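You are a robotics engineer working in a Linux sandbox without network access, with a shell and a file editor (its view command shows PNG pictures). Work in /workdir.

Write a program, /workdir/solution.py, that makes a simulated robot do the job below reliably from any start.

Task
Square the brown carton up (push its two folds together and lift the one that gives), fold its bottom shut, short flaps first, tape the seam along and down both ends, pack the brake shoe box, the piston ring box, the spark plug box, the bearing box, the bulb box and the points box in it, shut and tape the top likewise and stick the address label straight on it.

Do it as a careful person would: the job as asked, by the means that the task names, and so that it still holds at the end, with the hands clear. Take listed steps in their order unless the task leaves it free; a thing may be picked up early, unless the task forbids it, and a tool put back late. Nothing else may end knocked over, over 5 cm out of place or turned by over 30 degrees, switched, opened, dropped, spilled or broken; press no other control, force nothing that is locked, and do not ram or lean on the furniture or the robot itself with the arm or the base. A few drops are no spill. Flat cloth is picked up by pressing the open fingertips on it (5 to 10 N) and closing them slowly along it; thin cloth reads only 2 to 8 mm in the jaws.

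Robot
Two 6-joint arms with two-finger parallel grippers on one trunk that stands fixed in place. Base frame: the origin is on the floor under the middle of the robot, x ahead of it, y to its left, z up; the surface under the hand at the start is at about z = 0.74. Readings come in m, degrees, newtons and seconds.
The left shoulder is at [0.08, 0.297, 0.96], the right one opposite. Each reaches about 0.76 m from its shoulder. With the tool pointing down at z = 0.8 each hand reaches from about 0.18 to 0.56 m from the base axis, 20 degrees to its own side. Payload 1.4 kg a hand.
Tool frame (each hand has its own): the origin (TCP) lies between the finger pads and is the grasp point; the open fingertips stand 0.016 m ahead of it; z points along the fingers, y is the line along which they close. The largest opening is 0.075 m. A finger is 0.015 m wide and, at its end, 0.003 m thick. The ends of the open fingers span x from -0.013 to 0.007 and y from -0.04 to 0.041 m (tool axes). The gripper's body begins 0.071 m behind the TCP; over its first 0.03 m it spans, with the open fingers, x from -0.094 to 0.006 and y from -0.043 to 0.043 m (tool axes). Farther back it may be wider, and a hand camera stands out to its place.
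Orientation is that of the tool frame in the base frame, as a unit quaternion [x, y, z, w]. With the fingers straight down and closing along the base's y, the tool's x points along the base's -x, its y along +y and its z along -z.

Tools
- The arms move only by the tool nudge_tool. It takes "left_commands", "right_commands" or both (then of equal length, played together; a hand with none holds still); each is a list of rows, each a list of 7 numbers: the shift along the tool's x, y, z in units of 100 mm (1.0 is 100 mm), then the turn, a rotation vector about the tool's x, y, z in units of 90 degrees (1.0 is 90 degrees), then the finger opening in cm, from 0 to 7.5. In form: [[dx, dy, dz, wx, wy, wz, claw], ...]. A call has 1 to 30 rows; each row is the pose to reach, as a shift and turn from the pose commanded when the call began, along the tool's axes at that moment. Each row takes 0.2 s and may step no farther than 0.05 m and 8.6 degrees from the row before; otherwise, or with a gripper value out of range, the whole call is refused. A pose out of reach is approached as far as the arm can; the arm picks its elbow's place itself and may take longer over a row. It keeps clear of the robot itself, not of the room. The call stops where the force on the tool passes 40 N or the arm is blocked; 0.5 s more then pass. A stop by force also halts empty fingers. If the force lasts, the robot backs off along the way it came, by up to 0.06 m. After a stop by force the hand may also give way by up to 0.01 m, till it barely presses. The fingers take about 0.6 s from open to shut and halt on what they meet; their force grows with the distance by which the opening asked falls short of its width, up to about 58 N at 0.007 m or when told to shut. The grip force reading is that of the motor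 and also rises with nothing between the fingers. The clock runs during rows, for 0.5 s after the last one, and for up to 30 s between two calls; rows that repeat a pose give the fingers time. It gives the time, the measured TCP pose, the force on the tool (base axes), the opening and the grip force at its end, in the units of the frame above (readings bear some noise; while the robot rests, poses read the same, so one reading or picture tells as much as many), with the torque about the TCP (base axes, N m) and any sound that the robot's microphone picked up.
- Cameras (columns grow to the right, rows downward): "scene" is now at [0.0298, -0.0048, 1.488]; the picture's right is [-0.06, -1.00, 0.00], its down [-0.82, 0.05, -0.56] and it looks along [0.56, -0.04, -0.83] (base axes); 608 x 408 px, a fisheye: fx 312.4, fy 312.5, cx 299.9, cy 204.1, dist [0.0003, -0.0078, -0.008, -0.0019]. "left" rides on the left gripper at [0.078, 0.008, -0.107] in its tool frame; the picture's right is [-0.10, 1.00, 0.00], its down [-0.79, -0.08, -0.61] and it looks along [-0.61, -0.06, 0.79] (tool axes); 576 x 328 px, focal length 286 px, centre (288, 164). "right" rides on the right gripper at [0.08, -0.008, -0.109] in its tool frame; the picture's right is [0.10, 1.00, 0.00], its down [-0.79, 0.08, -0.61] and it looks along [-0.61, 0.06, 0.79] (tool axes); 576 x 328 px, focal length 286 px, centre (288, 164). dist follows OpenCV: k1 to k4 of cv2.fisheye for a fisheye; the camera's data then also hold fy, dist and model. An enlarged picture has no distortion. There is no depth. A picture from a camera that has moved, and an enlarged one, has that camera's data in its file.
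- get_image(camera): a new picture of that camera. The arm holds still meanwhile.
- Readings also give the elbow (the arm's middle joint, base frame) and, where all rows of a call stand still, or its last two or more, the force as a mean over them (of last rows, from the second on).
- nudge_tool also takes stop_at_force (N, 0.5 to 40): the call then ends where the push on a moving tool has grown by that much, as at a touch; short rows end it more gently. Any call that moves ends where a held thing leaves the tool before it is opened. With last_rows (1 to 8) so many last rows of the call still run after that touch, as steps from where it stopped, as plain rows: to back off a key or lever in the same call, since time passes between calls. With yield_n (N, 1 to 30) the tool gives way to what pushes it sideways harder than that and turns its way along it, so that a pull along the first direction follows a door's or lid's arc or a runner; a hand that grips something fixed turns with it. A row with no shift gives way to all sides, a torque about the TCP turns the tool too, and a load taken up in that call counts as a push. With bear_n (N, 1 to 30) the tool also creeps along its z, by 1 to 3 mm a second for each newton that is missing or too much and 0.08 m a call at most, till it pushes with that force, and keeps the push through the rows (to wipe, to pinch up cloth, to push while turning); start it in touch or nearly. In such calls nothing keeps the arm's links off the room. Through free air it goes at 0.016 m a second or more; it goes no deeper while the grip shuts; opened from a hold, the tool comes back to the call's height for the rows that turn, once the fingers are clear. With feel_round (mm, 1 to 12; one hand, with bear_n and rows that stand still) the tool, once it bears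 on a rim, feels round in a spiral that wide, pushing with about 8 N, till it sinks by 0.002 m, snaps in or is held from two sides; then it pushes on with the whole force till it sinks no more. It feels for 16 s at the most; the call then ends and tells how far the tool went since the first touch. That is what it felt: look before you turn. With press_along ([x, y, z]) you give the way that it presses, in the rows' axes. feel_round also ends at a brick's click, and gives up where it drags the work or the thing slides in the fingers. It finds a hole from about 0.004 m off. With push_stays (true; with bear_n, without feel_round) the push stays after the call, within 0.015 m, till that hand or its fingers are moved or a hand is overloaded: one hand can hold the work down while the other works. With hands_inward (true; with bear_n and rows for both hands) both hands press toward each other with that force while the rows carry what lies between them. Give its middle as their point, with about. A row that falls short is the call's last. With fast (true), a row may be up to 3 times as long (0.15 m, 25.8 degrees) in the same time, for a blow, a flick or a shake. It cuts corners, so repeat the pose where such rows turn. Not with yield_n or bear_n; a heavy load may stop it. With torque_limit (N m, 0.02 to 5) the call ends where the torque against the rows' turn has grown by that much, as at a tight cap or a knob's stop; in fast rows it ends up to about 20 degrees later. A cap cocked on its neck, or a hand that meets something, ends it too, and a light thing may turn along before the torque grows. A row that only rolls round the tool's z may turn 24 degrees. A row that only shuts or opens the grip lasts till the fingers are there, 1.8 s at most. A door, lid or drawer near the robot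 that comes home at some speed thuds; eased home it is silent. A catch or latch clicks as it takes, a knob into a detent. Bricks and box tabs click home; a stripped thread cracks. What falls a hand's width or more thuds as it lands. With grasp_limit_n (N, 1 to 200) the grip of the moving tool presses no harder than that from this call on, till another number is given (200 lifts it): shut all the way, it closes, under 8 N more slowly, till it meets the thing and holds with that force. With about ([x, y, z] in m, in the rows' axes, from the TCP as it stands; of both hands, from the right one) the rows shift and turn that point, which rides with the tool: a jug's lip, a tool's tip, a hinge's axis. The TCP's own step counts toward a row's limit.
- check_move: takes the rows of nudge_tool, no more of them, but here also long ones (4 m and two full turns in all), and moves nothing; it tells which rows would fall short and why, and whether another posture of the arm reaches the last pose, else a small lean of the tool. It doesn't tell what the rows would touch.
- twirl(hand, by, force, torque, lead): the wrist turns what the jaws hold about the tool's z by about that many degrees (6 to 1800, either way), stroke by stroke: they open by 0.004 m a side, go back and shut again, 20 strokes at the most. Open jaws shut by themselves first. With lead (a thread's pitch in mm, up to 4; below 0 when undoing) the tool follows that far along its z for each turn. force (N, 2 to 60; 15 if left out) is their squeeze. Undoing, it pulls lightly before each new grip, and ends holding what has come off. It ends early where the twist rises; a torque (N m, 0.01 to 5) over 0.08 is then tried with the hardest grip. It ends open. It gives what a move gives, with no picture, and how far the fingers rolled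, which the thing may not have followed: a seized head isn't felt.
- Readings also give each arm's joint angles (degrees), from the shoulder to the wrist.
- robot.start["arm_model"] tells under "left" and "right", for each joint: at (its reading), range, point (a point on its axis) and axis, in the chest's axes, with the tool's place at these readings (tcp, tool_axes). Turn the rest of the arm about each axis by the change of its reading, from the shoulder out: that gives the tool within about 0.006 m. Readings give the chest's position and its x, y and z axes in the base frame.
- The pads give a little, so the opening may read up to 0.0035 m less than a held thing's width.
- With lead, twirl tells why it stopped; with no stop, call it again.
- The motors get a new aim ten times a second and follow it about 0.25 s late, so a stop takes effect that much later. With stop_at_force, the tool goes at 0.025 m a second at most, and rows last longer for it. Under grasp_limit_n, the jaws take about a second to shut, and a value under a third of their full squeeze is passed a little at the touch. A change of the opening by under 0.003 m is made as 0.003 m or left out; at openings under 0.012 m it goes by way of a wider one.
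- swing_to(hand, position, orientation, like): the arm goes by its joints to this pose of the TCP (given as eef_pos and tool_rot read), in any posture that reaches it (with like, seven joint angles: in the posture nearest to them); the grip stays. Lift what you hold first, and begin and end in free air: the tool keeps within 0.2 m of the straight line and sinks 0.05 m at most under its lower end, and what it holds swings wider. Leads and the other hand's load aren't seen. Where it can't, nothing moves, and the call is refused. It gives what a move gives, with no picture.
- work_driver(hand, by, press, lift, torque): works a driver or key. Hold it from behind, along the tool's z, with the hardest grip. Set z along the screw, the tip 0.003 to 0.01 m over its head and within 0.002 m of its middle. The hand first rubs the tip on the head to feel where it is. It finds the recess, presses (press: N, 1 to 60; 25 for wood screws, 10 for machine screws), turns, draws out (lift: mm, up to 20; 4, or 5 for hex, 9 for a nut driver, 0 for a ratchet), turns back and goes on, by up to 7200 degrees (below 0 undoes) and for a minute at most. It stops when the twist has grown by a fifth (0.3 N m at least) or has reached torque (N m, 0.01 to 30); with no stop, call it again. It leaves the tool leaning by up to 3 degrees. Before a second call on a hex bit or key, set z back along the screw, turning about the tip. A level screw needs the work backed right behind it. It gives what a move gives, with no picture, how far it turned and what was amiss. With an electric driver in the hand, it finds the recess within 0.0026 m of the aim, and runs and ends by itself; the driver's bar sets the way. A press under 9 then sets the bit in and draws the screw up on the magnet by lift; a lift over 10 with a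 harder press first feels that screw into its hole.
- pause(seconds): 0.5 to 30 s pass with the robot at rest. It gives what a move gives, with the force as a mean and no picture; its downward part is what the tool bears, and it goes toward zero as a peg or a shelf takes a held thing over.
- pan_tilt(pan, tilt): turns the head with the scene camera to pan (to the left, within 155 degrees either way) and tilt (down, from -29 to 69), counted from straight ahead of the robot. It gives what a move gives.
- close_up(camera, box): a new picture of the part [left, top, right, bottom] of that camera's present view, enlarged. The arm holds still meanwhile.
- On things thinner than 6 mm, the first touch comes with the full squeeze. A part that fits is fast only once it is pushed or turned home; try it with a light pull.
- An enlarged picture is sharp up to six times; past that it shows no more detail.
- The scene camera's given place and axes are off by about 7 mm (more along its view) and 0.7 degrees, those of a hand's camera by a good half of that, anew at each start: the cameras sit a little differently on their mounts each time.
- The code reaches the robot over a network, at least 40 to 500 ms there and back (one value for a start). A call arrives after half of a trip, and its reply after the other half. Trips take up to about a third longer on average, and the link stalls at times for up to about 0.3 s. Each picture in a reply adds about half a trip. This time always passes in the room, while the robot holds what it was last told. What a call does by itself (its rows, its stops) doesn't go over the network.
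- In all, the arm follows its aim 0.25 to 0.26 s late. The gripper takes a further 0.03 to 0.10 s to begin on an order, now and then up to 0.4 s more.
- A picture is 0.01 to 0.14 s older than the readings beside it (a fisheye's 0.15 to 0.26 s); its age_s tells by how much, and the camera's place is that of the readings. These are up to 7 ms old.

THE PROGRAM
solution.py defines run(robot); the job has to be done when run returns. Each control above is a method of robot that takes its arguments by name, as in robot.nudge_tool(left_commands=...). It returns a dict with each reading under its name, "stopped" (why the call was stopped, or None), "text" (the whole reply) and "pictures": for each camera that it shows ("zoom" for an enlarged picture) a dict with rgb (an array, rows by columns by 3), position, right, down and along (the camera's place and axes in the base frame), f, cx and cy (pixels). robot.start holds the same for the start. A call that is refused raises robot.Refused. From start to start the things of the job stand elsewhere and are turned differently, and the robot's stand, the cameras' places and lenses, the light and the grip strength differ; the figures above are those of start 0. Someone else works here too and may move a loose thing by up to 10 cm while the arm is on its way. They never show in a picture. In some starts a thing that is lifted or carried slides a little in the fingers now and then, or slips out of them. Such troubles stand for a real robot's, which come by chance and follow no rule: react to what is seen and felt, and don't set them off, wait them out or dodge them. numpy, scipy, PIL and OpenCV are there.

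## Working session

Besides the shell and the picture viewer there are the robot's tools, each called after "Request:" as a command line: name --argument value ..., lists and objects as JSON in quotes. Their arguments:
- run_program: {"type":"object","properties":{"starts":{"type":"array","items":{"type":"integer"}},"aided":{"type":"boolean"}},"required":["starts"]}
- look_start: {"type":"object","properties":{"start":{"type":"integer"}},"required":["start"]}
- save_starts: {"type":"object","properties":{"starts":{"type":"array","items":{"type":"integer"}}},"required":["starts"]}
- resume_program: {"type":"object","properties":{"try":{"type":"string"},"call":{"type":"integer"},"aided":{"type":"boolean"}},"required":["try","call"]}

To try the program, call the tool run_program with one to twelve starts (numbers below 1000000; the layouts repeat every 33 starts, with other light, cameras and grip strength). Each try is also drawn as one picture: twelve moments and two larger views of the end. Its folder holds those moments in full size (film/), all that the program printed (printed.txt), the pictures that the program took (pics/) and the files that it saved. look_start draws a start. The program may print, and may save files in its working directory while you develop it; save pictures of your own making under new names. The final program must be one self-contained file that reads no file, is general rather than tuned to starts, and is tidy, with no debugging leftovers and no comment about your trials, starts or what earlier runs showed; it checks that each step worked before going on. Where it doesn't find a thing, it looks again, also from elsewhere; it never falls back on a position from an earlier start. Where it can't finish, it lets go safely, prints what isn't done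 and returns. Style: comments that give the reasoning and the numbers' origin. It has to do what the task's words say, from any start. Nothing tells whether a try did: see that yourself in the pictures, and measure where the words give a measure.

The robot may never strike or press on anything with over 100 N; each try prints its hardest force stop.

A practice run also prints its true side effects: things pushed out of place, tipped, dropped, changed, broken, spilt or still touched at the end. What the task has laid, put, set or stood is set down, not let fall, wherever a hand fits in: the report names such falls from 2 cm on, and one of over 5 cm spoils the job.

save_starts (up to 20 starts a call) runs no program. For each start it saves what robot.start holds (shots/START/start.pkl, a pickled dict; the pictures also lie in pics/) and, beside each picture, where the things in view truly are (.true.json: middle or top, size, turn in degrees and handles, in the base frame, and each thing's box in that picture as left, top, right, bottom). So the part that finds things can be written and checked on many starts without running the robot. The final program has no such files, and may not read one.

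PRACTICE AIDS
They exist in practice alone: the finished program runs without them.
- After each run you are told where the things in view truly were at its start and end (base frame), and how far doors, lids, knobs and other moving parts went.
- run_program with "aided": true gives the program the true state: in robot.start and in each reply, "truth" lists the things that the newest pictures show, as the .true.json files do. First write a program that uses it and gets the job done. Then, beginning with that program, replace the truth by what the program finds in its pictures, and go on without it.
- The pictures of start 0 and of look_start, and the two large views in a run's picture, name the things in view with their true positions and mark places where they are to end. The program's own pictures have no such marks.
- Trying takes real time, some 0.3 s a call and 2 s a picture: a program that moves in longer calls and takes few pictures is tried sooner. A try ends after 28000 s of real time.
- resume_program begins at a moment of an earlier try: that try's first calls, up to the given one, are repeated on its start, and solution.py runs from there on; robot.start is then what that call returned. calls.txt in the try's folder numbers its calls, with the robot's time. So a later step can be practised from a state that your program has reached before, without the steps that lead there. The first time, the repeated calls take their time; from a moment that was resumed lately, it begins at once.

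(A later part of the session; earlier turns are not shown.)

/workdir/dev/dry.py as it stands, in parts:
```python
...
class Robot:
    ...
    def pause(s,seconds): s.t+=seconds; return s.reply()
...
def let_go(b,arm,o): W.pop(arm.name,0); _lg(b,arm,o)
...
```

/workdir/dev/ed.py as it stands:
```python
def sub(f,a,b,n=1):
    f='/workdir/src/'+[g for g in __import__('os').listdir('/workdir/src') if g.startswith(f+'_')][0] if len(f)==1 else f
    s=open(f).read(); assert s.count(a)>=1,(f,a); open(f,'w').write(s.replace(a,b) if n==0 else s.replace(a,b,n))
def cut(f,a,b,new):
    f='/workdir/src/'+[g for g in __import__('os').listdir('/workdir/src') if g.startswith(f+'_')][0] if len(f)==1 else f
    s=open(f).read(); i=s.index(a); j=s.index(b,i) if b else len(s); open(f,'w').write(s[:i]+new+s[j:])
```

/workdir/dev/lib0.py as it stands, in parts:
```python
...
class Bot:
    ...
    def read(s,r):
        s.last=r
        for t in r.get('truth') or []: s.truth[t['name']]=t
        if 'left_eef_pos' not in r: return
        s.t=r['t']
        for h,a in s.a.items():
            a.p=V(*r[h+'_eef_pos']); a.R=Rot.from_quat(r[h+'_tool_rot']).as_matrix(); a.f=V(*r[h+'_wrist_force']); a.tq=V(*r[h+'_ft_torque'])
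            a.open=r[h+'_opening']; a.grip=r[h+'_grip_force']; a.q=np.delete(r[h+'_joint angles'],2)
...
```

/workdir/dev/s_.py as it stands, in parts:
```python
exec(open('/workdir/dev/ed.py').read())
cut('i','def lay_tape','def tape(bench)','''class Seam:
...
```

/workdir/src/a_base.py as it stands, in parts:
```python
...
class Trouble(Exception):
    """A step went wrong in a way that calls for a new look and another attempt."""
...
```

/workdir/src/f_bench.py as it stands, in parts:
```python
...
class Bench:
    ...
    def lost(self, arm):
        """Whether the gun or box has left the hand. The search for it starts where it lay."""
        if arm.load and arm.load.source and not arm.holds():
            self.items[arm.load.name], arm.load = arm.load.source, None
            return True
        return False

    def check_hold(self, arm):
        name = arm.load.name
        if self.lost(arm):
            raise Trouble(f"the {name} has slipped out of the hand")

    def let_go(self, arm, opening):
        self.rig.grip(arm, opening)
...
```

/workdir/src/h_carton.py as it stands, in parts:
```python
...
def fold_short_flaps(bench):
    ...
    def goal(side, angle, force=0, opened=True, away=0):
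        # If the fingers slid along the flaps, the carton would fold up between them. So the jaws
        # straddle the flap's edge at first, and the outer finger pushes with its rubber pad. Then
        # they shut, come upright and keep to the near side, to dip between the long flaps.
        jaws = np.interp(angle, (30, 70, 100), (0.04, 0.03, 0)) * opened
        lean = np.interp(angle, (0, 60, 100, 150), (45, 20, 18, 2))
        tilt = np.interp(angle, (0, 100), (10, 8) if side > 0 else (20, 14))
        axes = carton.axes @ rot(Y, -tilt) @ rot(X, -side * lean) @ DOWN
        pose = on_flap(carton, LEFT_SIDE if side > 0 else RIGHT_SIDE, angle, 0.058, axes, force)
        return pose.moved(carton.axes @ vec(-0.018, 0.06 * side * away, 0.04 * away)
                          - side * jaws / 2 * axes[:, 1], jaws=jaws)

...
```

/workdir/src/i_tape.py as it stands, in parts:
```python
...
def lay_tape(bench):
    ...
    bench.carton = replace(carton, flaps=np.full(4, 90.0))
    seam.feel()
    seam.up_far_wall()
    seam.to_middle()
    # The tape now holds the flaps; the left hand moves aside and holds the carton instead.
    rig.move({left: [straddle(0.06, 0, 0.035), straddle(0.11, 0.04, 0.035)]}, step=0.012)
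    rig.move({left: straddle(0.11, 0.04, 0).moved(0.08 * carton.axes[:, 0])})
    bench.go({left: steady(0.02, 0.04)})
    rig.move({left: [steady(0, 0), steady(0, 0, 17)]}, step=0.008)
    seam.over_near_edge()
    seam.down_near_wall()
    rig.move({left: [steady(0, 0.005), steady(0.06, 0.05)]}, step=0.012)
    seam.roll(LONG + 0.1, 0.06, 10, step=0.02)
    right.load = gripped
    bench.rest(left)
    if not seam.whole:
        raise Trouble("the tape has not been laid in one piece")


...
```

```bash
cd /workdir/dev; python - <<'E'
exec(open('/workdir/dev/ed.py').read())
sub('h','''(30, 70, 100), (0.04, 0.03, 0)) * opened
        lean = np.interp(angle, (0, 60, 100, 150), (45, 20, 18, 2))''','''(30, 60, 88, 108), (0.04, 0.032, 0.032, 0)) * opened
        lean = np.interp(angle, (0, 60, 100, 150), (45, 36, 20, 2))''')
sub('h','''Then
        # they shut, come upright and keep to the near side, to dip between the long flaps.''','''Once
        # the edge is below them they shut, come upright and dip between the long flaps.''')
sub('h','''step=0.008)
    rig.pause(4)
''','''step=0.008)
    if max(arm.opening for arm in bench.arms) > 0.003:
        raise Trouble("a short flap is caught in the jaws")
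    rig.pause(4)
''')
sub('f','''            self.lost(arm)
        for arm, _''','''            self.lost(arm)
            if not arm.load and arm.opening > arm.aim.jaws + 0.002:  # it has hold of the carton
                self.let_go(arm, arm.opening + 0.025)
        for arm, _''')
E
cat ../src/c_view.py; sed -n '1,/def gun/p;/def label/,$p' ../src/e_eyes.py
```

```text
# --------------------------------------------------------------------------------------- pictures

# Colours are told apart by log(R/G) and log(G/B), which shade and exposure leave alone. These are
# the ranges (low, high) of the two, measured with the carton's colour balanced to CARD_COLOUR.
CARD_COLOUR = vec(0.2, 0.36)
COLOURS = {
    "card": ((0.12, 0.28), (0.28, 0.46)),
    "wood": ((0.1, 0.27), (0.1, 0.28)),
    "grey": ((-0.12, 0.1), (-0.11, 0.17)),
    "blue": ((-3, -0.03), (-3, -0.14)),
    "green": ((-3, -0.14), (0.04, 3)),
    "red": ((0.36, 4), (-0.3, 0.25)),
    "orange": ((0.28, 1.2), (0.27, 4)),
    "yellow": ((-0.1, 0.28), (0.48, 4)),
}


class View:
    """An enlarged picture (a pinhole view), with the camera's mounting error taken out."""

    def __init__(self, picture, mount, cast, shrink=2):
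        rgb = cv2.resize(picture["rgb"], None, fx=1 / shrink, fy=1 / shrink,
                         interpolation=cv2.INTER_AREA)
        logs = np.log(cv2.GaussianBlur(rgb.astype(np.float32), (0, 0), 0.7) + 4)
        self.chroma = logs[..., :2] - logs[..., 1:] - cast
        self.light = logs.mean(-1)
        self.glare = rgb[..., 0] > 243  # the red is cut off there, and with it log(R/G)
        self.shape = self.light.shape
        self.focal = picture["f"] / shrink
        self.middle = vec(picture["cx"], picture["cy"]) / shrink - 0.5
        self.hidden = np.zeros(self.shape, bool)
        self.picture = picture
        self.remount(mount)

    def remount(self, mount):
        """mount: the camera's shift (3 numbers) and turn (3 more) from where it is said to be."""
        given = np.column_stack([self.picture[axis] for axis in ("right", "down", "along")])
        self.position = self.picture["position"] + given @ mount[:3]
        self.axes = given @ turned(mount[3:])

    def project(self, points):
        d = (points - self.position) @ self.axes
        return self.middle + self.focal * d[..., :2] / np.maximum(d[..., 2:], 0.05)

    def locate(self, pixels, height):
        """The points at that height which these pixels show."""
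        flat = (pixels - self.middle) / self.focal
        rays = flat @ self.axes[:, :2].T + self.axes[:, 2]
        return self.position + rays * (height - self.position[2]) / rays[..., 2:]

    def scale(self, points):
        """Pixels per metre at these points."""
        return self.focal / np.maximum((points - self.position) @ self.axes[:, 2], 0.05)

    def brush(self, point, size):
        return np.ones((round(size * self.scale(point)) | 1,) * 2, np.uint8)

    def mask(self, *colours):
        found = np.zeros(self.shape, bool)
        for colour in colours:
            low, high = np.transpose(COLOURS[colour])
            found |= ((self.chroma > low) & (self.chroma < high)).all(-1)
            if colour == "card":
                found |= self.glare & (self.chroma[..., 1] > 0.2) & (self.chroma[..., 1] < high[1])
        return found

    def table_light(self):
        wood = self.light[self.mask("wood")]
        return np.median(wood if len(wood) else self.light)

    def draw(self, parts):
        """The silhouette of a body made of convex parts, each given by its corner points."""
        canvas = np.zeros(self.shape, np.uint8)
        for part in parts:
            hull = cv2.convexHull(np.rint(self.project(part) * 16).astype(np.int32))
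            cv2.fillConvexPoly(canvas, hull, 1, shift=4)
        return canvas

    def cover(self, spheres, margin):
        """The pixels that these spheres, grown by a margin, may hide."""
        canvas = np.zeros(self.shape, np.uint8)
        radii = (spheres[:, 3] + margin) * self.scale(spheres[:, :3])
        for pixel, radius in zip(self.project(spheres[:, :3]), radii):
            cv2.circle(canvas, np.rint(pixel).astype(int).tolist(), int(radius), 1, -1)
        return canvas > 0

    def sample(self, image, points):
        """The values of a map of this view at a grid of points."""
        return cv2.remap(image.astype(np.float32), self.project(points).astype(np.float32), None,
                         cv2.INTER_NEAREST)

    def patches(self, mask, least, most=np.inf):
        """The pixels of each patch of a mask whose area on the table is within these bounds."""
        _, labels = cv2.connectedComponents(mask.astype(np.uint8))
        patches = [np.argwhere(labels == k)[:, ::-1]
                   for k in np.flatnonzero(np.bincount(labels.ravel()) > 30) if k]
        return [patch for patch in patches
                if least < len(patch) / self.scale(self.locate(patch.mean(0), TABLE))**2 < most]

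    def fit(self, weights, parts, start, scales, prior=0.0, finest=0.04):
        """Parameters for which the silhouette of parts(parameters) gathers the most weight.

        A pattern search that tries each parameter alone and in pairs, so as not to stall on a
        ridge. With prior, straying from the start costs that share of the area per scale squared.
        """
        weights = weights.astype(np.float32)
        start, scales = np.asarray(start, float), np.asarray(scales, float)
        cost = np.asarray(prior) * self.draw(parts(start)).sum()

        def score(p):
            canvas = self.draw(parts(p))
            gathered = cv2.mean(weights, canvas)[0] * cv2.countNonZero(canvas)
            return gathered - (cost * ((p - start) / scales)**2).sum()

        single = np.eye(len(start))
        pairs = [a + sign * b for i, a in enumerate(single[:3]) for b in single[i + 1:]
                 for sign in (-1, 1)]
        best, value, size = start, score(start), 1.0
        while size > finest:
            before = value
            for direction, sign in product([*single, *pairs], (-1, 1)):
                while (tried := score(trial := best + sign * size * direction * scales)) > value:
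                    best, value = trial, tried
            size *= 1 if value > before + 0.002 * abs(before) else 0.5
        return best, value


# ------------------------------------------------------------------------------------------ sight

HEAD_TILT = 55  # from here the whole table is in view
STATION = 1.1  # this job has so much of the table, from the wall; beyond lie another job's parts
BRIGHT_COLOURS = ("blue", "green", "red", "orange", "yellow")
# The last 0.04 of the shut fingers in tool axes: a wedge, measured in enlarged pictures.
FINGERS = vec(*((x, side * y, z) for z, back, y in ((0, -0.0047, 0.0013), (-0.04, -0.0363, 0.0085))
                for x in (back, 0.007) for side in (-1, 1)))


def long_way(points):
    """The bearing, within 90 degrees of straight ahead, along which the points spread most."""
    return wrap(bearing(np.linalg.eigh(np.cov(points[:, :2].T))[1][:, 1]), 180)


class Eyes:
    """Finds things with the head camera."""

    def __init__(self, rig):
        self.rig = rig
        self.mount, self.cast = np.zeros(6), np.zeros(2)
        self.pan = self.head = self.edge = self.wall = self.card = None

    def turn(self, pan):
        if pan != self.pan:
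            self.rig.read(self.rig.robot.pan_tilt(pan=pan, tilt=HEAD_TILT))
            self.pan = pan
            self.head = self.rig.robot.get_image(camera="scene")["pictures"]["scene"]

    def seek(self, what, find, *args):
        """What find(*args) finds, if need be with the head turned to either side."""
        for pan in (0, 20, -20):
            self.turn(pan)
            if found := find(*args):
                self.turn(0)
                return found
        self.turn(0)
        raise Trouble(f"{what} is not to be seen")

    def view(self, point, size, shrink=2):
        """An enlarged picture of that size around a point, knowing what the arms hide in it."""
        head = self.head
        ray = point - head["position"]
        aside = vec(ray @ head["right"], ray @ head["down"])
        angle = np.arctan2(norm(aside), ray @ head["along"])  # a fisheye's radius grows with it
        radius = min(size / 2 * head["f"] / norm(ray), 200)
        limits = head["rgb"].shape[1::-1]
        pixel = np.clip(vec(head["cx"], head["cy"]) + head["f"] * angle * unit(aside),
                        radius, vec(*limits) - radius)
        box = np.r_[pixel - radius, pixel + radius].astype(int).tolist()
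        reply = self.rig.read(self.rig.robot.close_up(camera="scene", box=box))
        view = View(reply["pictures"]["zoom"], self.mount, self.cast, shrink)
        for arm in self.rig.arms:
            body = view.cover(arm.spheres(arm.joints, arm.opening), 0.025)
            view.hidden |= body & ~view.mask("card", "wood", *BRIGHT_COLOURS)
        return view

    def balance(self):
        """Take the camera's colour cast from the carton, the largest patch of its colour."""
        view = self.view(vec(0.45, 0, TABLE), 0.8)
        for _ in range(3):
            patches = view.patches(view.mask("card") & (view.light > view.table_light()), 0.002)
            if not patches:
                return False
            columns, rows = max(patches, key=len).T
            cast = np.median(view.chroma[rows, columns], 0) - CARD_COLOUR
            self.cast = self.cast + cast
            view.chroma -= cast
        return True

    def room(self):
        """Find the table's near edge, its right end (a wall) and the standing instruction card."""
        view = self.view(vec(0.45, -0.15, TABLE), 1.0, shrink=1)
        xs, ys = np.arange(0.12, 0.9, 0.002), np.arange(-0.7, 0.4, 0.004)
        points = grid(xs, ys, [TABLE]).T.reshape(len(xs), len(ys), 3)
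        light, wood, grey = (view.sample(image, points) for image in
                             (view.light, view.mask("wood"), view.mask("grey")))
        # The floor is wooden too, but the table's edge shows as a step in brightness all along.
        counted = (wood[4:] > 0) & (abs(ys) < 0.4)
        step = np.ma.median(np.ma.array(light[4:] - light[:-4], mask=~counted), 1).filled(0)
        step[(xs[4:] > 0.42) | (counted.sum(1) < 50)] = 0
        self.edge = edge = xs[np.flatnonzero(step > 0.6 * step.max()).max()]
        front = (xs > edge + 0.01) & (xs < edge + 0.09)
        self.wall = ys[np.flatnonzero(wood[front].mean(0) > 0.6).min()]
        # The card is the only grey thing on the table that is over 0.2 wide.
        grey[xs < edge + 0.3] = grey[xs > edge + 0.58] = grey[:, ys < self.wall + 0.2] = 0
        wide = cv2.morphologyEx(grey, cv2.MORPH_CLOSE, np.ones((5, 9)))
        wide = cv2.morphologyEx(wide, cv2.MORPH_OPEN, np.ones((3, 51)), borderValue=0)
        rows, columns = np.nonzero(wide)
        if not len(rows):
            return False
        foot = columns[rows < rows.min() + 12]
        ends = ys[foot.min()], ys[foot.max()]
        self.card = lying((xs[rows.min()] + 0.1, np.mean(ends)), 0, vec(0.1, np.ptp(ends) / 2, 0.17))
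        return True

    def fingertip(self, arm):
        """The shut fingertips against the table or the carton: a view and their pixel, or None."""
        view = self.view(arm.tip, 0.13, shrink=1)
        grey = np.clip((0.2 - view.chroma.sum(-1)) / 0.1, -1, 1)  # wood has 0.35, the fingers 0
        wedge = FINGERS @ arm.axes.T

        def tip(p):
            return arm.tip + view.axes[:, :2] @ p

        def around(p):
            return grey * view.cover(np.r_[tip(p), 0][None], 0.022)

        # Uncalibrated, camera and arm together may be 3 cm off, so a coarse search comes first.
        shift = max(grid(*[np.linspace(-0.03, 0.03, 13)] * 2).T,
                    key=lambda p: (around(p) * (view.draw([tip(p) + wedge]) - 0.5)).sum())
        for _ in range(2):
            weights = around(shift)
            shift, score = view.fit(weights, lambda p: [tip(p) + wedge], shift, (0.002, 0.002))
        seen = weights.clip(0).sum()
        return (view, view.project(tip(shift))) if score > 0.9 * seen > 0 else None

    def carton(self, guesses, others=()):
        """The carton, as whichever of the guesses explains the picture best once fitted to it."""
        for size in (0.56, 0.9):
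            view = self.view(guesses[0].blocks()[0].centre + 0.02 * Z, size)
            view.hidden |= (view.draw(others) > 0) | view.mask(*BRIGHT_COLOURS)  # tape, boxes
            if guesses[0].taped:  # it may bear the label
                view.hidden |= view.mask("grey") & (view.draw(guesses[0].parts()) > 0)
            card = view.mask("card") & ~view.hidden
            # What the card encloses is its dark inside, the boxes in it or the label.
            view.hidden |= (view.glare | binary_fill_holes(binary_closing(card, iterations=2))) & ~card
            weights = np.where(view.hidden, 0, 2.0 * card - 1)
            patches = view.patches(card, 0.0035)
            if not patches:
                continue

            def fitted(guess, rank):
                prior = np.r_[0, 0, 0, 2e-4, [3e-4] * 4][:len(guess.scales)]
                p, score = view.fit(weights, lambda p: guess.having(p).parts(), guess.numbers(),
                                    guess.scales, prior)
                shape = view.draw(guess.having(p).parts())
                area = sum(len(patch) for patch in patches
                           if len(patch) > 0.2 * shape.sum()
                           or shape[patch[:, 1], patch[:, 0]].mean() > 0.3)
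                quality = score / max(area, (weights * shape).clip(0).sum(), 1)
                return quality - 0.008 * rank, guess.having(p)  # a near tie goes to the likelier

            found = [fitted(guess, rank) for rank, guess in enumerate(guesses)]
            # If it has moved, or may have been turned over, start also from where the colour is.
            if max(f[0] for f in found) < 0.95 or type(guesses[0]) is not type(guesses[-1]):
                for (rank, guess), turn in product(enumerate(guesses), (0, -30, 30)):
                    pixels = np.argwhere(view.draw(guess.parts()))[:, ::-1].mean(0)
                    now, before = view.locate(vec(np.vstack(patches).mean(0), pixels), TABLE + 0.08)
                    found.append(fitted(replace(guess, centre=guess.centre + now - before,
                                                yaw=guess.yaw + turn), rank))
            quality, best = max(found, key=lambda f: f[0])
            if quality > 0.9:
                return best
        return None

    def fit_box(self, view, name, guess):
        """A box fitted near a guess, and how well it stands out from the table around it."""
        colour = BOXES[name][0]
        foreign = view.mask("wood", "card", *(c for c in BRIGHT_COLOURS if c != colour))
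        if colour == "orange":  # glare on its top gives it the carton's colour
            foreign &= ~(view.mask("card") & (view.light > view.table_light() + 0.1))
        foreign = cv2.morphologyEx(foreign.astype(np.uint8), cv2.MORPH_OPEN,
                                   view.brush(guess.centre, 0.004))  # print is not table
        weights = (1.0 - 2 * foreign) * ~view.hidden
        p, _ = view.fit(weights, lambda p: [lying(p, p[2], guess.half).corners()],
                        np.r_[guess.centre[:2], yaw_of(guess)], (0.006, 0.006, 10), prior=1e-4)
        box = lying(p, p[2], guess.half)
        inside = (view.draw([box.corners()]) > 0) & ~view.hidden
        around = (view.draw([replace(box, half=box.half + 0.006).corners()]) > 0) & ~inside
        around &= ~view.hidden
        if not inside.any() or not around.any() or view.mask(colour)[inside].mean() < 0.12:
            return 0, box
        return weights[inside].mean() - weights[around].clip(0).mean(), box

    def box_in(self, view, name):
        """The best of the patches that have a box's colour, fitted."""
        colour, size = BOXES[name]
        found = [(0, None)]
        for patch in view.patches(view.mask(colour) & ~view.hidden, 0.0003, most=0.012):
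            points = view.locate(patch, TABLE + 0.7 * size[2])
            middle = points.mean(0)
            if (-0.01 < middle[0] - self.edge < 0.55 and middle[1] < self.wall + STATION
                    and self.card.gap(np.r_[middle, 0]) > 0):
                found += [self.fit_box(view, name, lying(middle, long_way(points) + turn, size / 2))
                          for turn in (0, 45, 90)]
        return max(found, key=lambda f: f[0])

    def beside(self, others, point, size):
        """A view in which the carton and the white parts of other things count as hidden."""
        view = self.view(point, size)
        for thing in (self.card, *others):
            colour = "card" if isinstance(thing, (Tube, Carton)) else "grey"
            view.hidden |= view.mask(colour) & (cv2.dilate(view.draw(thing.parts()), None) > 0)
        return view

    def box(self, name, guess, others):
        """A box on the table near where it was, or None."""
        quality, box = self.fit_box(self.beside(others, guess.centre, 0.22), name, guess)
        if quality < 0.75:
            quality, box = self.box_in(self.beside(others, guess.centre, 0.42), name)
            if quality > 0.6:
                quality, box = self.fit_box(self.beside(others, box.centre, 0.22), name, box)
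        return box if quality > 0.6 else None

    def boxes(self, names, others):
        """Those of the named boxes that lie anywhere on the table."""
        views = [self.beside(others, vec(0.5, y, TABLE), 0.6) for y in (0.38, 0.05)]
        found = {}
        for name in names:
            quality, box = max((self.box_in(view, name) for view in views), key=lambda f: f[0])
            if quality > 0.55 and (box := self.box(name, box, others)):
                found[name] = box
        return found

    def gun(self, near):
    def label(self, near, height, size=0.3):
        """The label lying level at a height: a patch of its size, brighter than the carton."""
        view = self.view(vec(near[0], near[1], height), size)
        found = [(0, None)]
        for level in (0.5, 0.7, 0.9):  # log brightness above the table; the paper has 0.9 to 1.2
            white = view.mask("grey") & (view.light > view.table_light() + level)
            white = cv2.morphologyEx(white.astype(np.uint8), cv2.MORPH_CLOSE,
                                     view.brush(near, 0.008)) > 0  # wider than the print
            for patch in view.patches(white, 0.004, most=0.014):
                points = view.locate(patch, height)

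                def posed(p):
                    return Block(vec(p[0], p[1], height), rot(Z, p[2]), LABEL_HALF)

                p, score = view.fit(2.0 * white - 1, lambda p: [posed(p).corners()],
                                    (*points.mean(0)[:2], long_way(points)), (0.003, 0.003, 3))
                found.append((score / max(len(patch), view.draw([posed(p).corners()]).sum()),
                              posed(p)))
        quality, label = max(found, key=lambda f: f[0])
        return label if quality > 0.75 else None
```

```bash
cd /workdir; wc -l src/*; cat src/h_carton.py
```

```text
   133 src/a_base.py
   379 src/b_arm.py
   127 src/c_view.py
   178 src/d_things.py
   285 src/e_eyes.py
   280 src/f_bench.py
   316 src/g_boxes.py
   444 src/h_carton.py
   239 src/i_tape.py
    98 src/j_label.py
    32 src/k_run.py
  2511 total
# ----------------------------------------------------------------------------------------- carton

def between(start, end, t):
    """A carton part of the way to the place of another."""
    return replace(start, centre=lerp(start.centre, end.centre, t),
                   yaw=start.yaw + t * (end.yaw - start.yaw))


def both(bench, goal, stages):
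    """Paths for both arms, from goal(side, *stage) for each stage; side is 1 for the left."""
    return {arm: [goal(arm.side, *stage) for stage in stages] for arm in bench.arms}


def drag_flat(bench, target):
    """Slide the flat carton under the fingertips of both hands."""
    start = bench.carton

    def goal(side, t, above, force=0):
        tube = between(start, target, t)
        return Goal(tube.at(0, 0.115 * side - 0.075, TABLE + 0.009 + above),
                    tube.axes @ rot(Y, -12) @ rot(X, -20 * side) @ DOWN, 0, -force * Z)

    bench.approach({arm: goal(arm.side, 0, 0.05) for arm in bench.arms})
    bench.rig.move(both(bench, goal, [(0, 0), (0, 0, 3.5), (0.5, 0, 3.5), (1, 0, 3.5)]), step=0.01)
    for arm in bench.arms:
        arm.correct([X, Y], gain=1)  # the hands lag under the table's friction
    bench.rig.move(both(bench, goal, [(1, 0, 3.5)] * 3 + [(1, 0), (1, 0.06)]), step=0.015)
    bench.rest()
    bench.see_carton(between(start, target, 1), start)


def fold_hands(tube, angle, inward=0, down=0, gap=0.0, depth=None):
    """Both hands on the folds of a carton that has risen so far, pushing so.

    The left fingertips stand on the table at the left fold, until the wall above them leans out.
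    The open right hand hooks the right fold: the outer pad lies against it, and the inner finger
    on the top wall. Or else the outer finger reaches only to a depth below the top.
    """
    away = np.interp(angle, (110, 135), (0, 1))
    foot = Goal(tube.at(0, LONG + gap + 0.1 * away, TABLE - 0.003 + 0.055 * away),
                tube.axes @ rot(Z, 20 * away) @ rot(X, -np.interp(angle, (45, 100), (42, 58))) @ DOWN,
                0, -inward * tube.axes[:, 1])
    lean = np.interp(angle, (40, 90), (15, 25))
    axes = tube.axes @ rot(Y, -np.interp(angle, (40, 120), (0, 18))) @ rot(X, lean) @ DOWN
    depth = WIDE * sin(lean) if depth is None else depth
    under = depth * min(sin(lean) / cos(lean), cos(angle) / sin(angle))
    outer = tube.at(0, under - gap - LONG - FOLD * cos(angle),
                    TABLE + 2 * CARD + FOLD * sin(angle) - depth)
    return foot, Goal(outer + WIDE / 2 * axes[:, 1], axes, WIDE, tube.axes @ vec(0, inward, -down))


def push_folds(bench, stages, shift=0, **options):
    """Take the hands through stages of fold_hands, shifting the carton on the way."""
    tube = bench.carton
    tubes = [replace(tube, centre=tube.centre + t * shift) for t in np.linspace(0, 1, len(stages))]
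    paths = zip(*(fold_hands(tube, *stage) for tube, stage in zip(tubes, stages)))
    bench.rig.move(dict(zip(bench.arms, map(list, paths))), **options)
    bench.carton = tubes[-1]


def start_fold(bench, height, force):
    """Open the flat carton to 38 degrees; False if it does not give. It is a straight strut that
    gives only to a push on the upper layer of the right fold, 9 to 12.5 mm above the table."""
    right = bench.right

    def span():
        return norm(bench.left.tip - (right.tip - WIDE / 2 * right.axes[:, 1]))

    push_folds(bench, [(2, 0, 0, 0.018, 0.025)], step=0.005, hold=2)  # feel for the table
    depth = 0.025 - (right.tip[2] - right.aim.tip[2]) - height
    for _ in range(6):  # the hand's height changes as it moves in, so it is trimmed there
        push_folds(bench, [(2, 0, 0, 0.008, depth)], step=0.008, hold=1)
        push_folds(bench, [(2, 3, 0, -0.003, depth)], step=0.005, hold=2)
        if right.correct([Z]) < 0.0012:
            break
    if span() < 2 * LONG + FOLD - 0.02:  # the finger has slid over the fold
        return False
    push_folds(bench, [(2, force, 0, -0.002, depth)], hold=2)
    flat = span()
    # The push keeps to the line between the folds, which rises 0.4 times as steeply as the wall.
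    stages = [(angle, push, push * 0.4 * sin(angle - 2), -0.002, depth)
              for angle, push in ((12, force), (25, force - 1), (38, 10))]
    push_folds(bench, stages, step=0.006, hold=1)
    if 0.005 < flat - span() < 0.04:  # about 15 mm if it has opened, none if it has only tipped
        return True
    push_folds(bench, stages[1::-1] + [(2, 3, 0, 0, depth)], step=0.01)
    return False


def lift_fold(bench, height, force):
    """Push the two folds together and lift the right one, on until the carton leans over as far
    as its creases go. They spring back by about 45 degrees; the longer they are held, the less."""
    rig, right, tube = bench.rig, bench.right, bench.carton
    flat = tube.rise < 8

    def pushing(*angles):
        """Never aimed above the left fold, or the light carton would tip up."""
        marks = (10, 38, 55, 90, 110, 135)
        return [(angle, np.interp(angle, marks, (9, 9, 7, 3, 1.5, 0)),
                 np.interp(angle, marks, (2, 3.5, 4.5, 6, 6.5, 7))) for angle in angles]

    outside = (2, 0, 0, 0.012, 0.002) if flat else (tube.rise, 0, 0, 0.012)
    bench.approach({arm: goal.moved(0.05 * Z)
                    for arm, goal in zip(bench.arms, fold_hands(tube, *outside))})
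    push_folds(bench, [outside], step=0.012)
    if gives := not flat or start_fold(bench, height, force):
        right.trim = np.zeros(3)
        # Risen, it needs less room; so it is moved to where the right arm can follow it.
        place = np.minimum(squaring_place(bench).centre, bench.spot + vec(1, 0.07, 0))
        push_folds(bench, pushing(*np.linspace(45 if flat else tube.rise, 110, 9)),
                   place - tube.centre, step=0.008, hold=1)
        gives = norm(right.tip - right.aim.tip) < 0.07
    if gives:
        for arm in bench.arms:  # only past upright does the push from above go the right way
            arm.correct([tube.axes[:, 1]], gain=1)
        push_folds(bench, pushing(110, 110, 110, 118, 126, 135), step=0.008)
        rig.pause(5 if tube.rise < 70 else 15)
        stages = ((135, 0), (120, 0.005), (100, 0.015), (75, 0.025), (75, 0.06))
        rig.move({right: [fold_hands(bench.carton, angle, gap=gap)[1].moved(gap * Z)
                          for angle, gap in stages]}, step=0.012)
        # Its foot slides out to the right while it leans over.
        bench.carton = replace(tube, centre=bench.carton.centre - 0.07 * Y, rise=88)
    else:
        rig.move({arm: Goal(arm.tip + 0.05 * Z, arm.aim.axes) for arm in bench.arms}, step=0.012)
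    bench.rest()
    bench.see_carton(bench.carton, tube)


def square(bench):
    bench.see_carton()
    for height, force in ((0.0105, 13), (0.012, 15), (0.009, 15), (0.011, 18), (0.013, 18)):
        for _ in range(3):
            if bench.carton.rise < 14 and shifted(bench.carton, squaring_place(bench), 0.015, 6):
                drag_flat(bench, squaring_place(bench))
        if bench.carton.rise < 84:
            lift_fold(bench, height, force)
    if bench.carton.rise < 84:
        raise Trouble("the carton is not square")


def pinches(bench, arm, start, end, wall, aside):
    """How easily, and with what tool axes, a hand can push on a wall all along the way."""
    towards, tilt, roll = grid(range(-60, 61, 15), range(35, 80, 10), range(-180, 180, 20))
    ease = np.full(len(tilt), np.inf)
    for t in (0, 0.5, 1):
        carton = between(start, end, t)
        point, normal = on_wall(carton, wall, aside)
        # The hand turns by half as much as the carton.
        axes = tilted(bearing(-normal) + towards + (0.5 - t) * (end.yaw - start.yaw) / 2, tilt, roll)
        things = bench.things(bench.carton) + carton.blocks()
        alive = ease > 0
        ease[alive] = np.minimum(ease[alive], bench.ease(arm, point + 0.007 * normal, axes[alive],
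                                                         things, 0))
        if t == 0:
            first = axes
    # Fingers that point at the wall hold by their tips; their backs are slippery.
    merit = np.minimum(ease, 1.2) + 0.7 * cos(towards) * sin(tilt) - 0.0005 * abs(roll)
    return ease[merit.argmax()], first[merit.argmax()]


def on_wall(carton, wall, aside=0.0):
    """Where fingertips touch a wall, so far anticlockwise of its middle, and its outer normal."""
    normal = carton.axes @ SIDES[wall]
    height = TABLE + SHORT if isinstance(carton, Tube) else carton.top - 0.035
    point = carton.centre + normal * ((LONG if wall % 2 else SHORT) + 0.005) + height * Z
    return point + aside * np.cross(Z, normal), normal


def plan_stroke(bench, target, aside):
    """The next part of the way to a place that both hands can follow: where the carton gets to,
    and for each side the wall to push on and the tool axes to begin with."""
    start = bench.carton
    strokes = int(abs(target.yaw - start.yaw) / 40) + 1
    walls = (LEFT_SIDE, RIGHT_SIDE) if isinstance(start, Tube) else range(4)
    best, plan = 0.3, None
    for share, wall in product(np.array([1, 0.6, 0.3]) / strokes, walls):
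        if on_wall(start, wall)[1][1] > 0 and best < 0.9:
            end, sides = between(start, target, share), {1: wall, -1: (wall + 2) % 4}
            found = {arm.side: pinches(bench, arm, start, end, sides[arm.side], aside[wall % 2])
                     for arm in bench.arms}
            if (ease := min(found[1][0], found[-1][0])) > best:
                best, plan = ease, (end, {side: (sides[side], found[side][1]) for side in sides})
    if not plan:
        raise Trouble("the carton stands where the hands can't take it")
    return plan


def limp(carton):
    """Until a flap is folded in, only the friction in its creases keeps the carton square."""
    return isinstance(carton, Carton) and carton.inverted and carton.flaps[1::2].max() < 40


def slide_stroke(bench, target, twist):
    """Move the carton towards a place, pinched between the fingertips of both hands. They push
    off the walls' middles by twist, in the sense that opens the carton."""
    rig, start = bench.rig, bench.carton
    turn = wrap(target.yaw - start.yaw, 180)
    # Packed, it takes 0.25 N m to turn, more than the fingertips' friction gives. So they then
    # push 5 cm off the middles, as a couple.
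    packed = 1 - len(bench.boxes()) / len(BOXES)
    couple = packed > 0.5 and abs(turn) > 5
    aside = [0.05 * np.sign(turn)] * 2 if couple else [-twist, twist]  # on long and short walls
    force = 2 if couple else 3.5 if limp(start) else 5 + 3 * packed
    end, hands = plan_stroke(bench, replace(target, yaw=start.yaw + turn), aside)

    def goal(side, t, gap, force=0):
        wall, axes = hands[side]
        point, normal = on_wall(between(start, end, t), wall, aside[wall % 2])
        return Goal(point + gap * normal, rot(Z, t * (end.yaw - start.yaw) / 2) @ axes, 0,
                    -force * normal)

    bench.approach({arm: goal(arm.side, 0, 0.025) for arm in bench.arms})
    rig.move(both(bench, goal, [(0, 0)] + [(t, 0, force) for t in np.linspace(0, 1, 5)]),
             step=0.008, turn=2, hold=1)
    for arm in bench.arms:  # make up for the lag in the ways in which the carton gives
        normal = on_wall(end, hands[arm.side][0])[1]
        arm.correct([np.cross(Z, normal), Z] + [normal] * int(couple), gain=0.6)
    rig.move(both(bench, goal, [(1, 0, force)] * 3 + [(1, 0), (1, 0.03)]), step=0.012)
    bench.carton = end
    bench.rest()


def slide(bench, target):
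    """Slide and turn the carton to a place. A pinch shears a limp one, by about a degree for each
    millimetre of twist beyond 7 mm; that serves to true it up."""
    neutral = 0.007
    for count in range(10):
        carton = bench.see_carton()
        skew = carton.skew if limp(carton) and abs(carton.skew) > 3.5 + 0.5 * count else 0
        if not skew and not shifted(carton, target, 0.016, 5):
            return
        neutral -= 0.0006 * skew * (count > 0)
        slide_stroke(bench, target, limp(carton) * (neutral - 0.007 * np.sign(skew)))
    raise Trouble("the carton does not go to its place")


def middle(carton):
    """The point halfway between the middles of the two short walls."""
    if isinstance(carton, Tube):
        return carton.at(0, -SHORT * cos(carton.rise), TABLE + SHORT + CARD / 2)
    return carton.at(0, 0, -WALL / 2)


def check_turned(bench, result):
    start, bench.carton = bench.carton, result
    bench.rest()
    if type(bench.see_carton(result, start)) is not type(result):
        raise Trouble("the carton has not turned over")


def tip_up(bench, result):
    """Stand the open carton on its far end. Pinched, it would fold up; so one hand takes it by the
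    uppermost flap. The fingers can't get there level: they hook the flap, tip the carton on its
    far edge until the flap lies in line with them, and only then shut and lift it."""
    rig, start, dip = bench.rig, bench.see_carton(), 35
    half = vec(WALL / 2 + FLAP, 0, SHORT + CARD / 2)

    def goal(arm, swing, along, angle, lift=0.0, jaws=None):
        tipped, t = min(angle, dip), max(0, (angle - dip) / (90 - dip))
        axes = rot(Z, lerp(start.yaw, result.yaw, t)) @ rot(Y, angle)
        on_edge = middle(start) * FLAT + start.axes[:, 0] * (half @ (1 - cos(tipped), 0, sin(tipped)))
        centre = lerp(on_edge, result.centre, t) + Z * (TABLE + lift + half @ (sin(angle), 0, cos(angle)))
        hand = rot(Y, dip - tipped) @ rot(Z, -arm.side * swing) @ frame(X, arm.side * Z)
        return Goal(centre + axes @ vec(0.03 - half[0], along, SHORT), axes @ hand, jaws)

    def ease(hold):
        path = [goal(*hold, angle, 0.02 * (angle > 0)) for angle in (0, dip, 55, 72, 90)]
        tips, axes = vec(*(pose.tip for pose in path)), vec(*(pose.axes for pose in path))
        sides = [Block(start.at(0, side * LONG, TABLE + SHORT), start.axes, half) for side in (-1, 1)]
        return min(slack(hold[0].inverse(tips, axes)).min() / 8,
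                   bench.ease(hold[0], tips[:1], axes[:1], sides, 0.04)[0])

    hold = max(product(bench.arms, range(30, 61, 5), (-0.04, -0.02, 0, 0.02)), key=ease)
    arm, hooked = hold[0], goal(*hold, 0, jaws=0.04)
    bench.approach({arm: hooked.moved(0.02 * Z - 0.05 * X)})
    for _ in range(2):
        rig.move({arm: hooked}, step=0.008, hold=1)
        arm.correct()
    rig.move({arm: [goal(*hold, t * dip, jaws=lerp(0.04, 0.014, t)) for t in np.linspace(0, 1, 6)]},
             step=0.008, hold=1)
    arm.correct()
    rig.grip(arm, 0, 30)
    rig.move({arm: [goal(*hold, angle, 0.02) for angle in np.linspace(dip, 90, 7)]},
             step=0.008, turn=3.5, hold=1)
    rig.settle(arm)
    rig.move({arm: goal(*hold, 90, 0.002)}, step=0.005, hold=1)
    rig.grip(arm, 0.03)
    rig.move({arm: goal(*hold, 90, 0.07)}, step=0.012)
    check_turned(bench, result)


def tumble(bench, result):
    """Lift the carton, once its bottom is taped, between the fingertips of both hands, turn it a
    quarter turn away from the robot and set it down. The hands turn by only 50 degrees; as they
    hold it 3 cm before its middle, its weight does the rest."""
    rig, start = bench.rig, bench.see_carton()
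    heights = vec(middle(start)[2], middle(result)[2]) - TABLE

    def goal(side, t, gap, force=0, lift=0.0):
        axes = rot(Z, lerp(start.yaw, result.yaw, t))
        height = TABLE + lift + heights @ vec(cos(90 * t), sin(90 * t))  # of its lowest edge: lift
        centre = lerp(middle(start), middle(result), t) * FLAT + height * Z
        tip = centre + axes @ rot(Y, 90 * t) @ vec(-0.03, side * (LONG + gap), 0.002)
        hand = rot(Y, 50 * t - 45) @ rot(X, -48 * side) @ DOWN @ rot(Z, -20 * side)
        return Goal(tip, axes @ hand, 0, axes @ vec(0, -side * force, force / 10))

    bench.approach({arm: goal(arm.side, 0, 0.03) for arm in bench.arms})
    rig.move(both(bench, goal, [(0, 0.012)]), step=0.008)
    rig.settle(*bench.arms, within=0.002)
    rig.move(both(bench, goal, [(0, 0.003), (0, 0.003, 4.5)]), step=0.008, hold=2)
    rig.move(both(bench, goal, [(t, 0.003, 4.5, 0.02) for t in np.linspace(0, 1, 10)]),
             step=0.008, turn=3.5, hold=1)
    for arm in bench.arms:
        arm.correct([X, Z])
    rig.move(both(bench, goal, [(1, 0.003, 4.5, -0.004)]), step=0.006, hold=2)
    rig.move(both(bench, goal, [(1, 0.003), (1, 0.045, 0, 0.01)]), step=0.012)
    check_turned(bench, result)


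def stand_on_top(bench):
    """From lying to standing on the edges of its top flaps."""
    if isinstance(bench.see_carton(), Tube):
        square(bench)
        place = replace(bench.carton, centre=bench.spot + vec(0.015, 0.01, 0), yaw=0)
        if shifted(bench.carton, place, 0.14, 20) or abs(bench.carton.centre - place.centre)[0] > 0.05:
            slide(bench, place)
            square(bench)
        tip_up(bench, Carton(bench.spot, SHORT_FLAPS_YAW, inverted=True))


def lay_down(bench):
    carton = bench.see_carton()
    if isinstance(carton, Carton):
        slide(bench, replace(carton, centre=bench.spot + 0.02 * X, yaw=0))
        tumble(bench, Tube(bench.spot + 0.02 * X, 0, 90, taped=True))


def stand_upright(bench):
    if isinstance(bench.see_carton(), Tube):
        tumble(bench, packing_place(bench))


# ------------------------------------------------------------------------------------------ flaps

# Each hand has to come at its flap from outside; these yaws of the carton leave both the reach.
SHORT_FLAPS_YAW, LONG_FLAPS_YAW = 10, 66


def on_flap(carton, side, angle, radius, axes, force=0):
    """Shut fingers on the outer face of a flap, that far from its hinge, pressing on it."""
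    hinge, flap = carton.flap(side, angle)
    return Goal(hinge + flap @ vec(CARD, 0, radius), axes, 0, -force * flap[:, 0])


def fold_short_flaps(bench):
    """Both at once, so that the pushes cancel. Held at 154 degrees, they spring back to level."""
    slide(bench, replace(bench.carton, centre=bench.spot, yaw=SHORT_FLAPS_YAW))
    rig, carton = bench.rig, bench.carton

    def goal(side, angle, force=0, opened=True, away=0):
        # If the fingers slid along the flaps, the carton would fold up between them. So the jaws
        # straddle the flap's edge at first, and the outer finger pushes with its rubber pad. Once
        # the edge is below them they shut, come upright and dip between the long flaps.
        jaws = np.interp(angle, (30, 60, 88, 108), (0.04, 0.032, 0.032, 0)) * opened
        lean = np.interp(angle, (0, 60, 100, 150), (45, 36, 20, 2))
        tilt = np.interp(angle, (0, 100), (10, 8) if side > 0 else (20, 14))
        axes = carton.axes @ rot(Y, -tilt) @ rot(X, -side * lean) @ DOWN
        pose = on_flap(carton, LEFT_SIDE if side > 0 else RIGHT_SIDE, angle, 0.058, axes, force)
        return pose.moved(carton.axes @ vec(-0.018, 0.06 * side * away, 0.04 * away)
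                          - side * jaws / 2 * axes[:, 1], jaws=jaws)

    bench.approach({arm: goal(arm.side, -25).moved(0.03 * Z) for arm in bench.arms})
    rig.move(both(bench, goal, [(-12,)]), step=0.012)
    rig.settle(*bench.arms, within=0.003)
    rig.move(both(bench, goal, [(-5,)] + [(a, 5) for a in np.linspace(5, 154, 10)]), step=0.008)
    if max(arm.opening for arm in bench.arms) > 0.003:
        raise Trouble("a short flap is caught in the jaws")
    rig.pause(4)
    rig.move(both(bench, goal, [(a, 0, False) for a in np.linspace(150, 45, 6)] + [(45, 0, False, 1)]))
    bench.carton = replace(carton, flaps=vec(0, 90, 0, 90))
    bench.rest()
    if bench.see_carton(bench.carton, carton).flaps[1::2].min() < 55:
        raise Trouble("a short flap has not stayed down")


def break_long_flaps(bench):
    """Start the stiff creases of the long flaps with open jaws: one finger bears on the wall at
    the hinge while the other levers the flap over. The two hands push against each other."""
    rig, carton = bench.rig, bench.carton

    def goal(side, angle, out, above, force=0):
        normal = carton.axes[:, 0] * side
        across = Z * cos(angle) - normal * sin(angle)  # from the lower finger to the upper one
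        pointing = -Z * sin(angle) - normal * cos(angle)
        # The hands come in askew, and the left one upside down, to stay within their joints.
        swing, roll = (34, -5) if side > 0 else (15, 1)
        across = rot(pointing, roll) @ across
        lower = carton.at(side * (SHORT + 0.003 + out), 0, above)
        return Goal(lower + 0.039 * across, frame(rot(across, swing) @ pointing, -side * across),
                    WIDE, -force * normal)

    bench.approach({arm: goal(arm.side, 38, 0.075, 0) for arm in bench.arms})
    for stage in ((38, 0.052, -0.004), (38, 0.04, -0.004, 4), (38, 0.02, -0.004, 7),
                  (38, 0, -0.004, 10), (52, 0, -0.015, 7), (62, 0, -0.015, 6)):
        rig.move(both(bench, goal, [stage]), step=0.008, turn=3)
        for arm in bench.arms:
            arm.correct([Z])
    rig.pause(2.5)
    rig.move(both(bench, goal, [(52, 0, -0.015), (40, 0.01, 0), (38, 0.075, 0.02)]), step=0.015, turn=4)
    bench.carton = replace(carton, flaps=vec(35, 90, 35, 90))


def press_long_flaps(bench):
    """Press both long flaps level for a while; they then rest about half shut."""
    rig, carton = bench.rig, bench.carton

    def goal(side, angle, force=0, away=0):
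        first, last = ((-76, 52, -117), (-75, 49, -92)) if side > 0 else ((83, 44, 124), (86, 47, 86))
        axes = rot(Z, carton.yaw - LONG_FLAPS_YAW) @ tilted(*lerp(first, last, angle / 90))
        pose = on_flap(carton, FAR_SIDE if side > 0 else NEAR_SIDE, angle, 0.05, axes, force)
        return pose.moved(away * (side * carton.axes[:, 0] + 0.4 * Z))

    bench.approach({arm: goal(arm.side, 15, 0, 0.03) for arm in bench.arms})
    rig.move(both(bench, goal, [(a, np.interp(a, (20, 50, 90), (0, 4, 7)))
                                for a in np.linspace(20, 90, 7)]), step=0.012)
    rig.pause(3.5)
    rig.move(both(bench, goal, [(80,), (60,), (40,), (40, 0, 0.07)]))
    bench.carton = replace(carton, flaps=vec(45, 90, 45, 90))


def fold_long_flaps(bench):
    slide(bench, replace(bench.carton, centre=bench.spot, yaw=LONG_FLAPS_YAW))
    if bench.carton.flaps[::2].min() < 22:
        break_long_flaps(bench)
        bench.rest()
        if bench.see_carton().flaps[::2].min() < 15:
            raise Trouble("a long flap has not given way")
    press_long_flaps(bench)
    bench.rest()
    # The open hand that is to hold them down spans flaps that are shut by 32 degrees or more.
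    if bench.see_carton().flaps[::2].min() < 35:
        raise Trouble("a long flap has sprung back")
```

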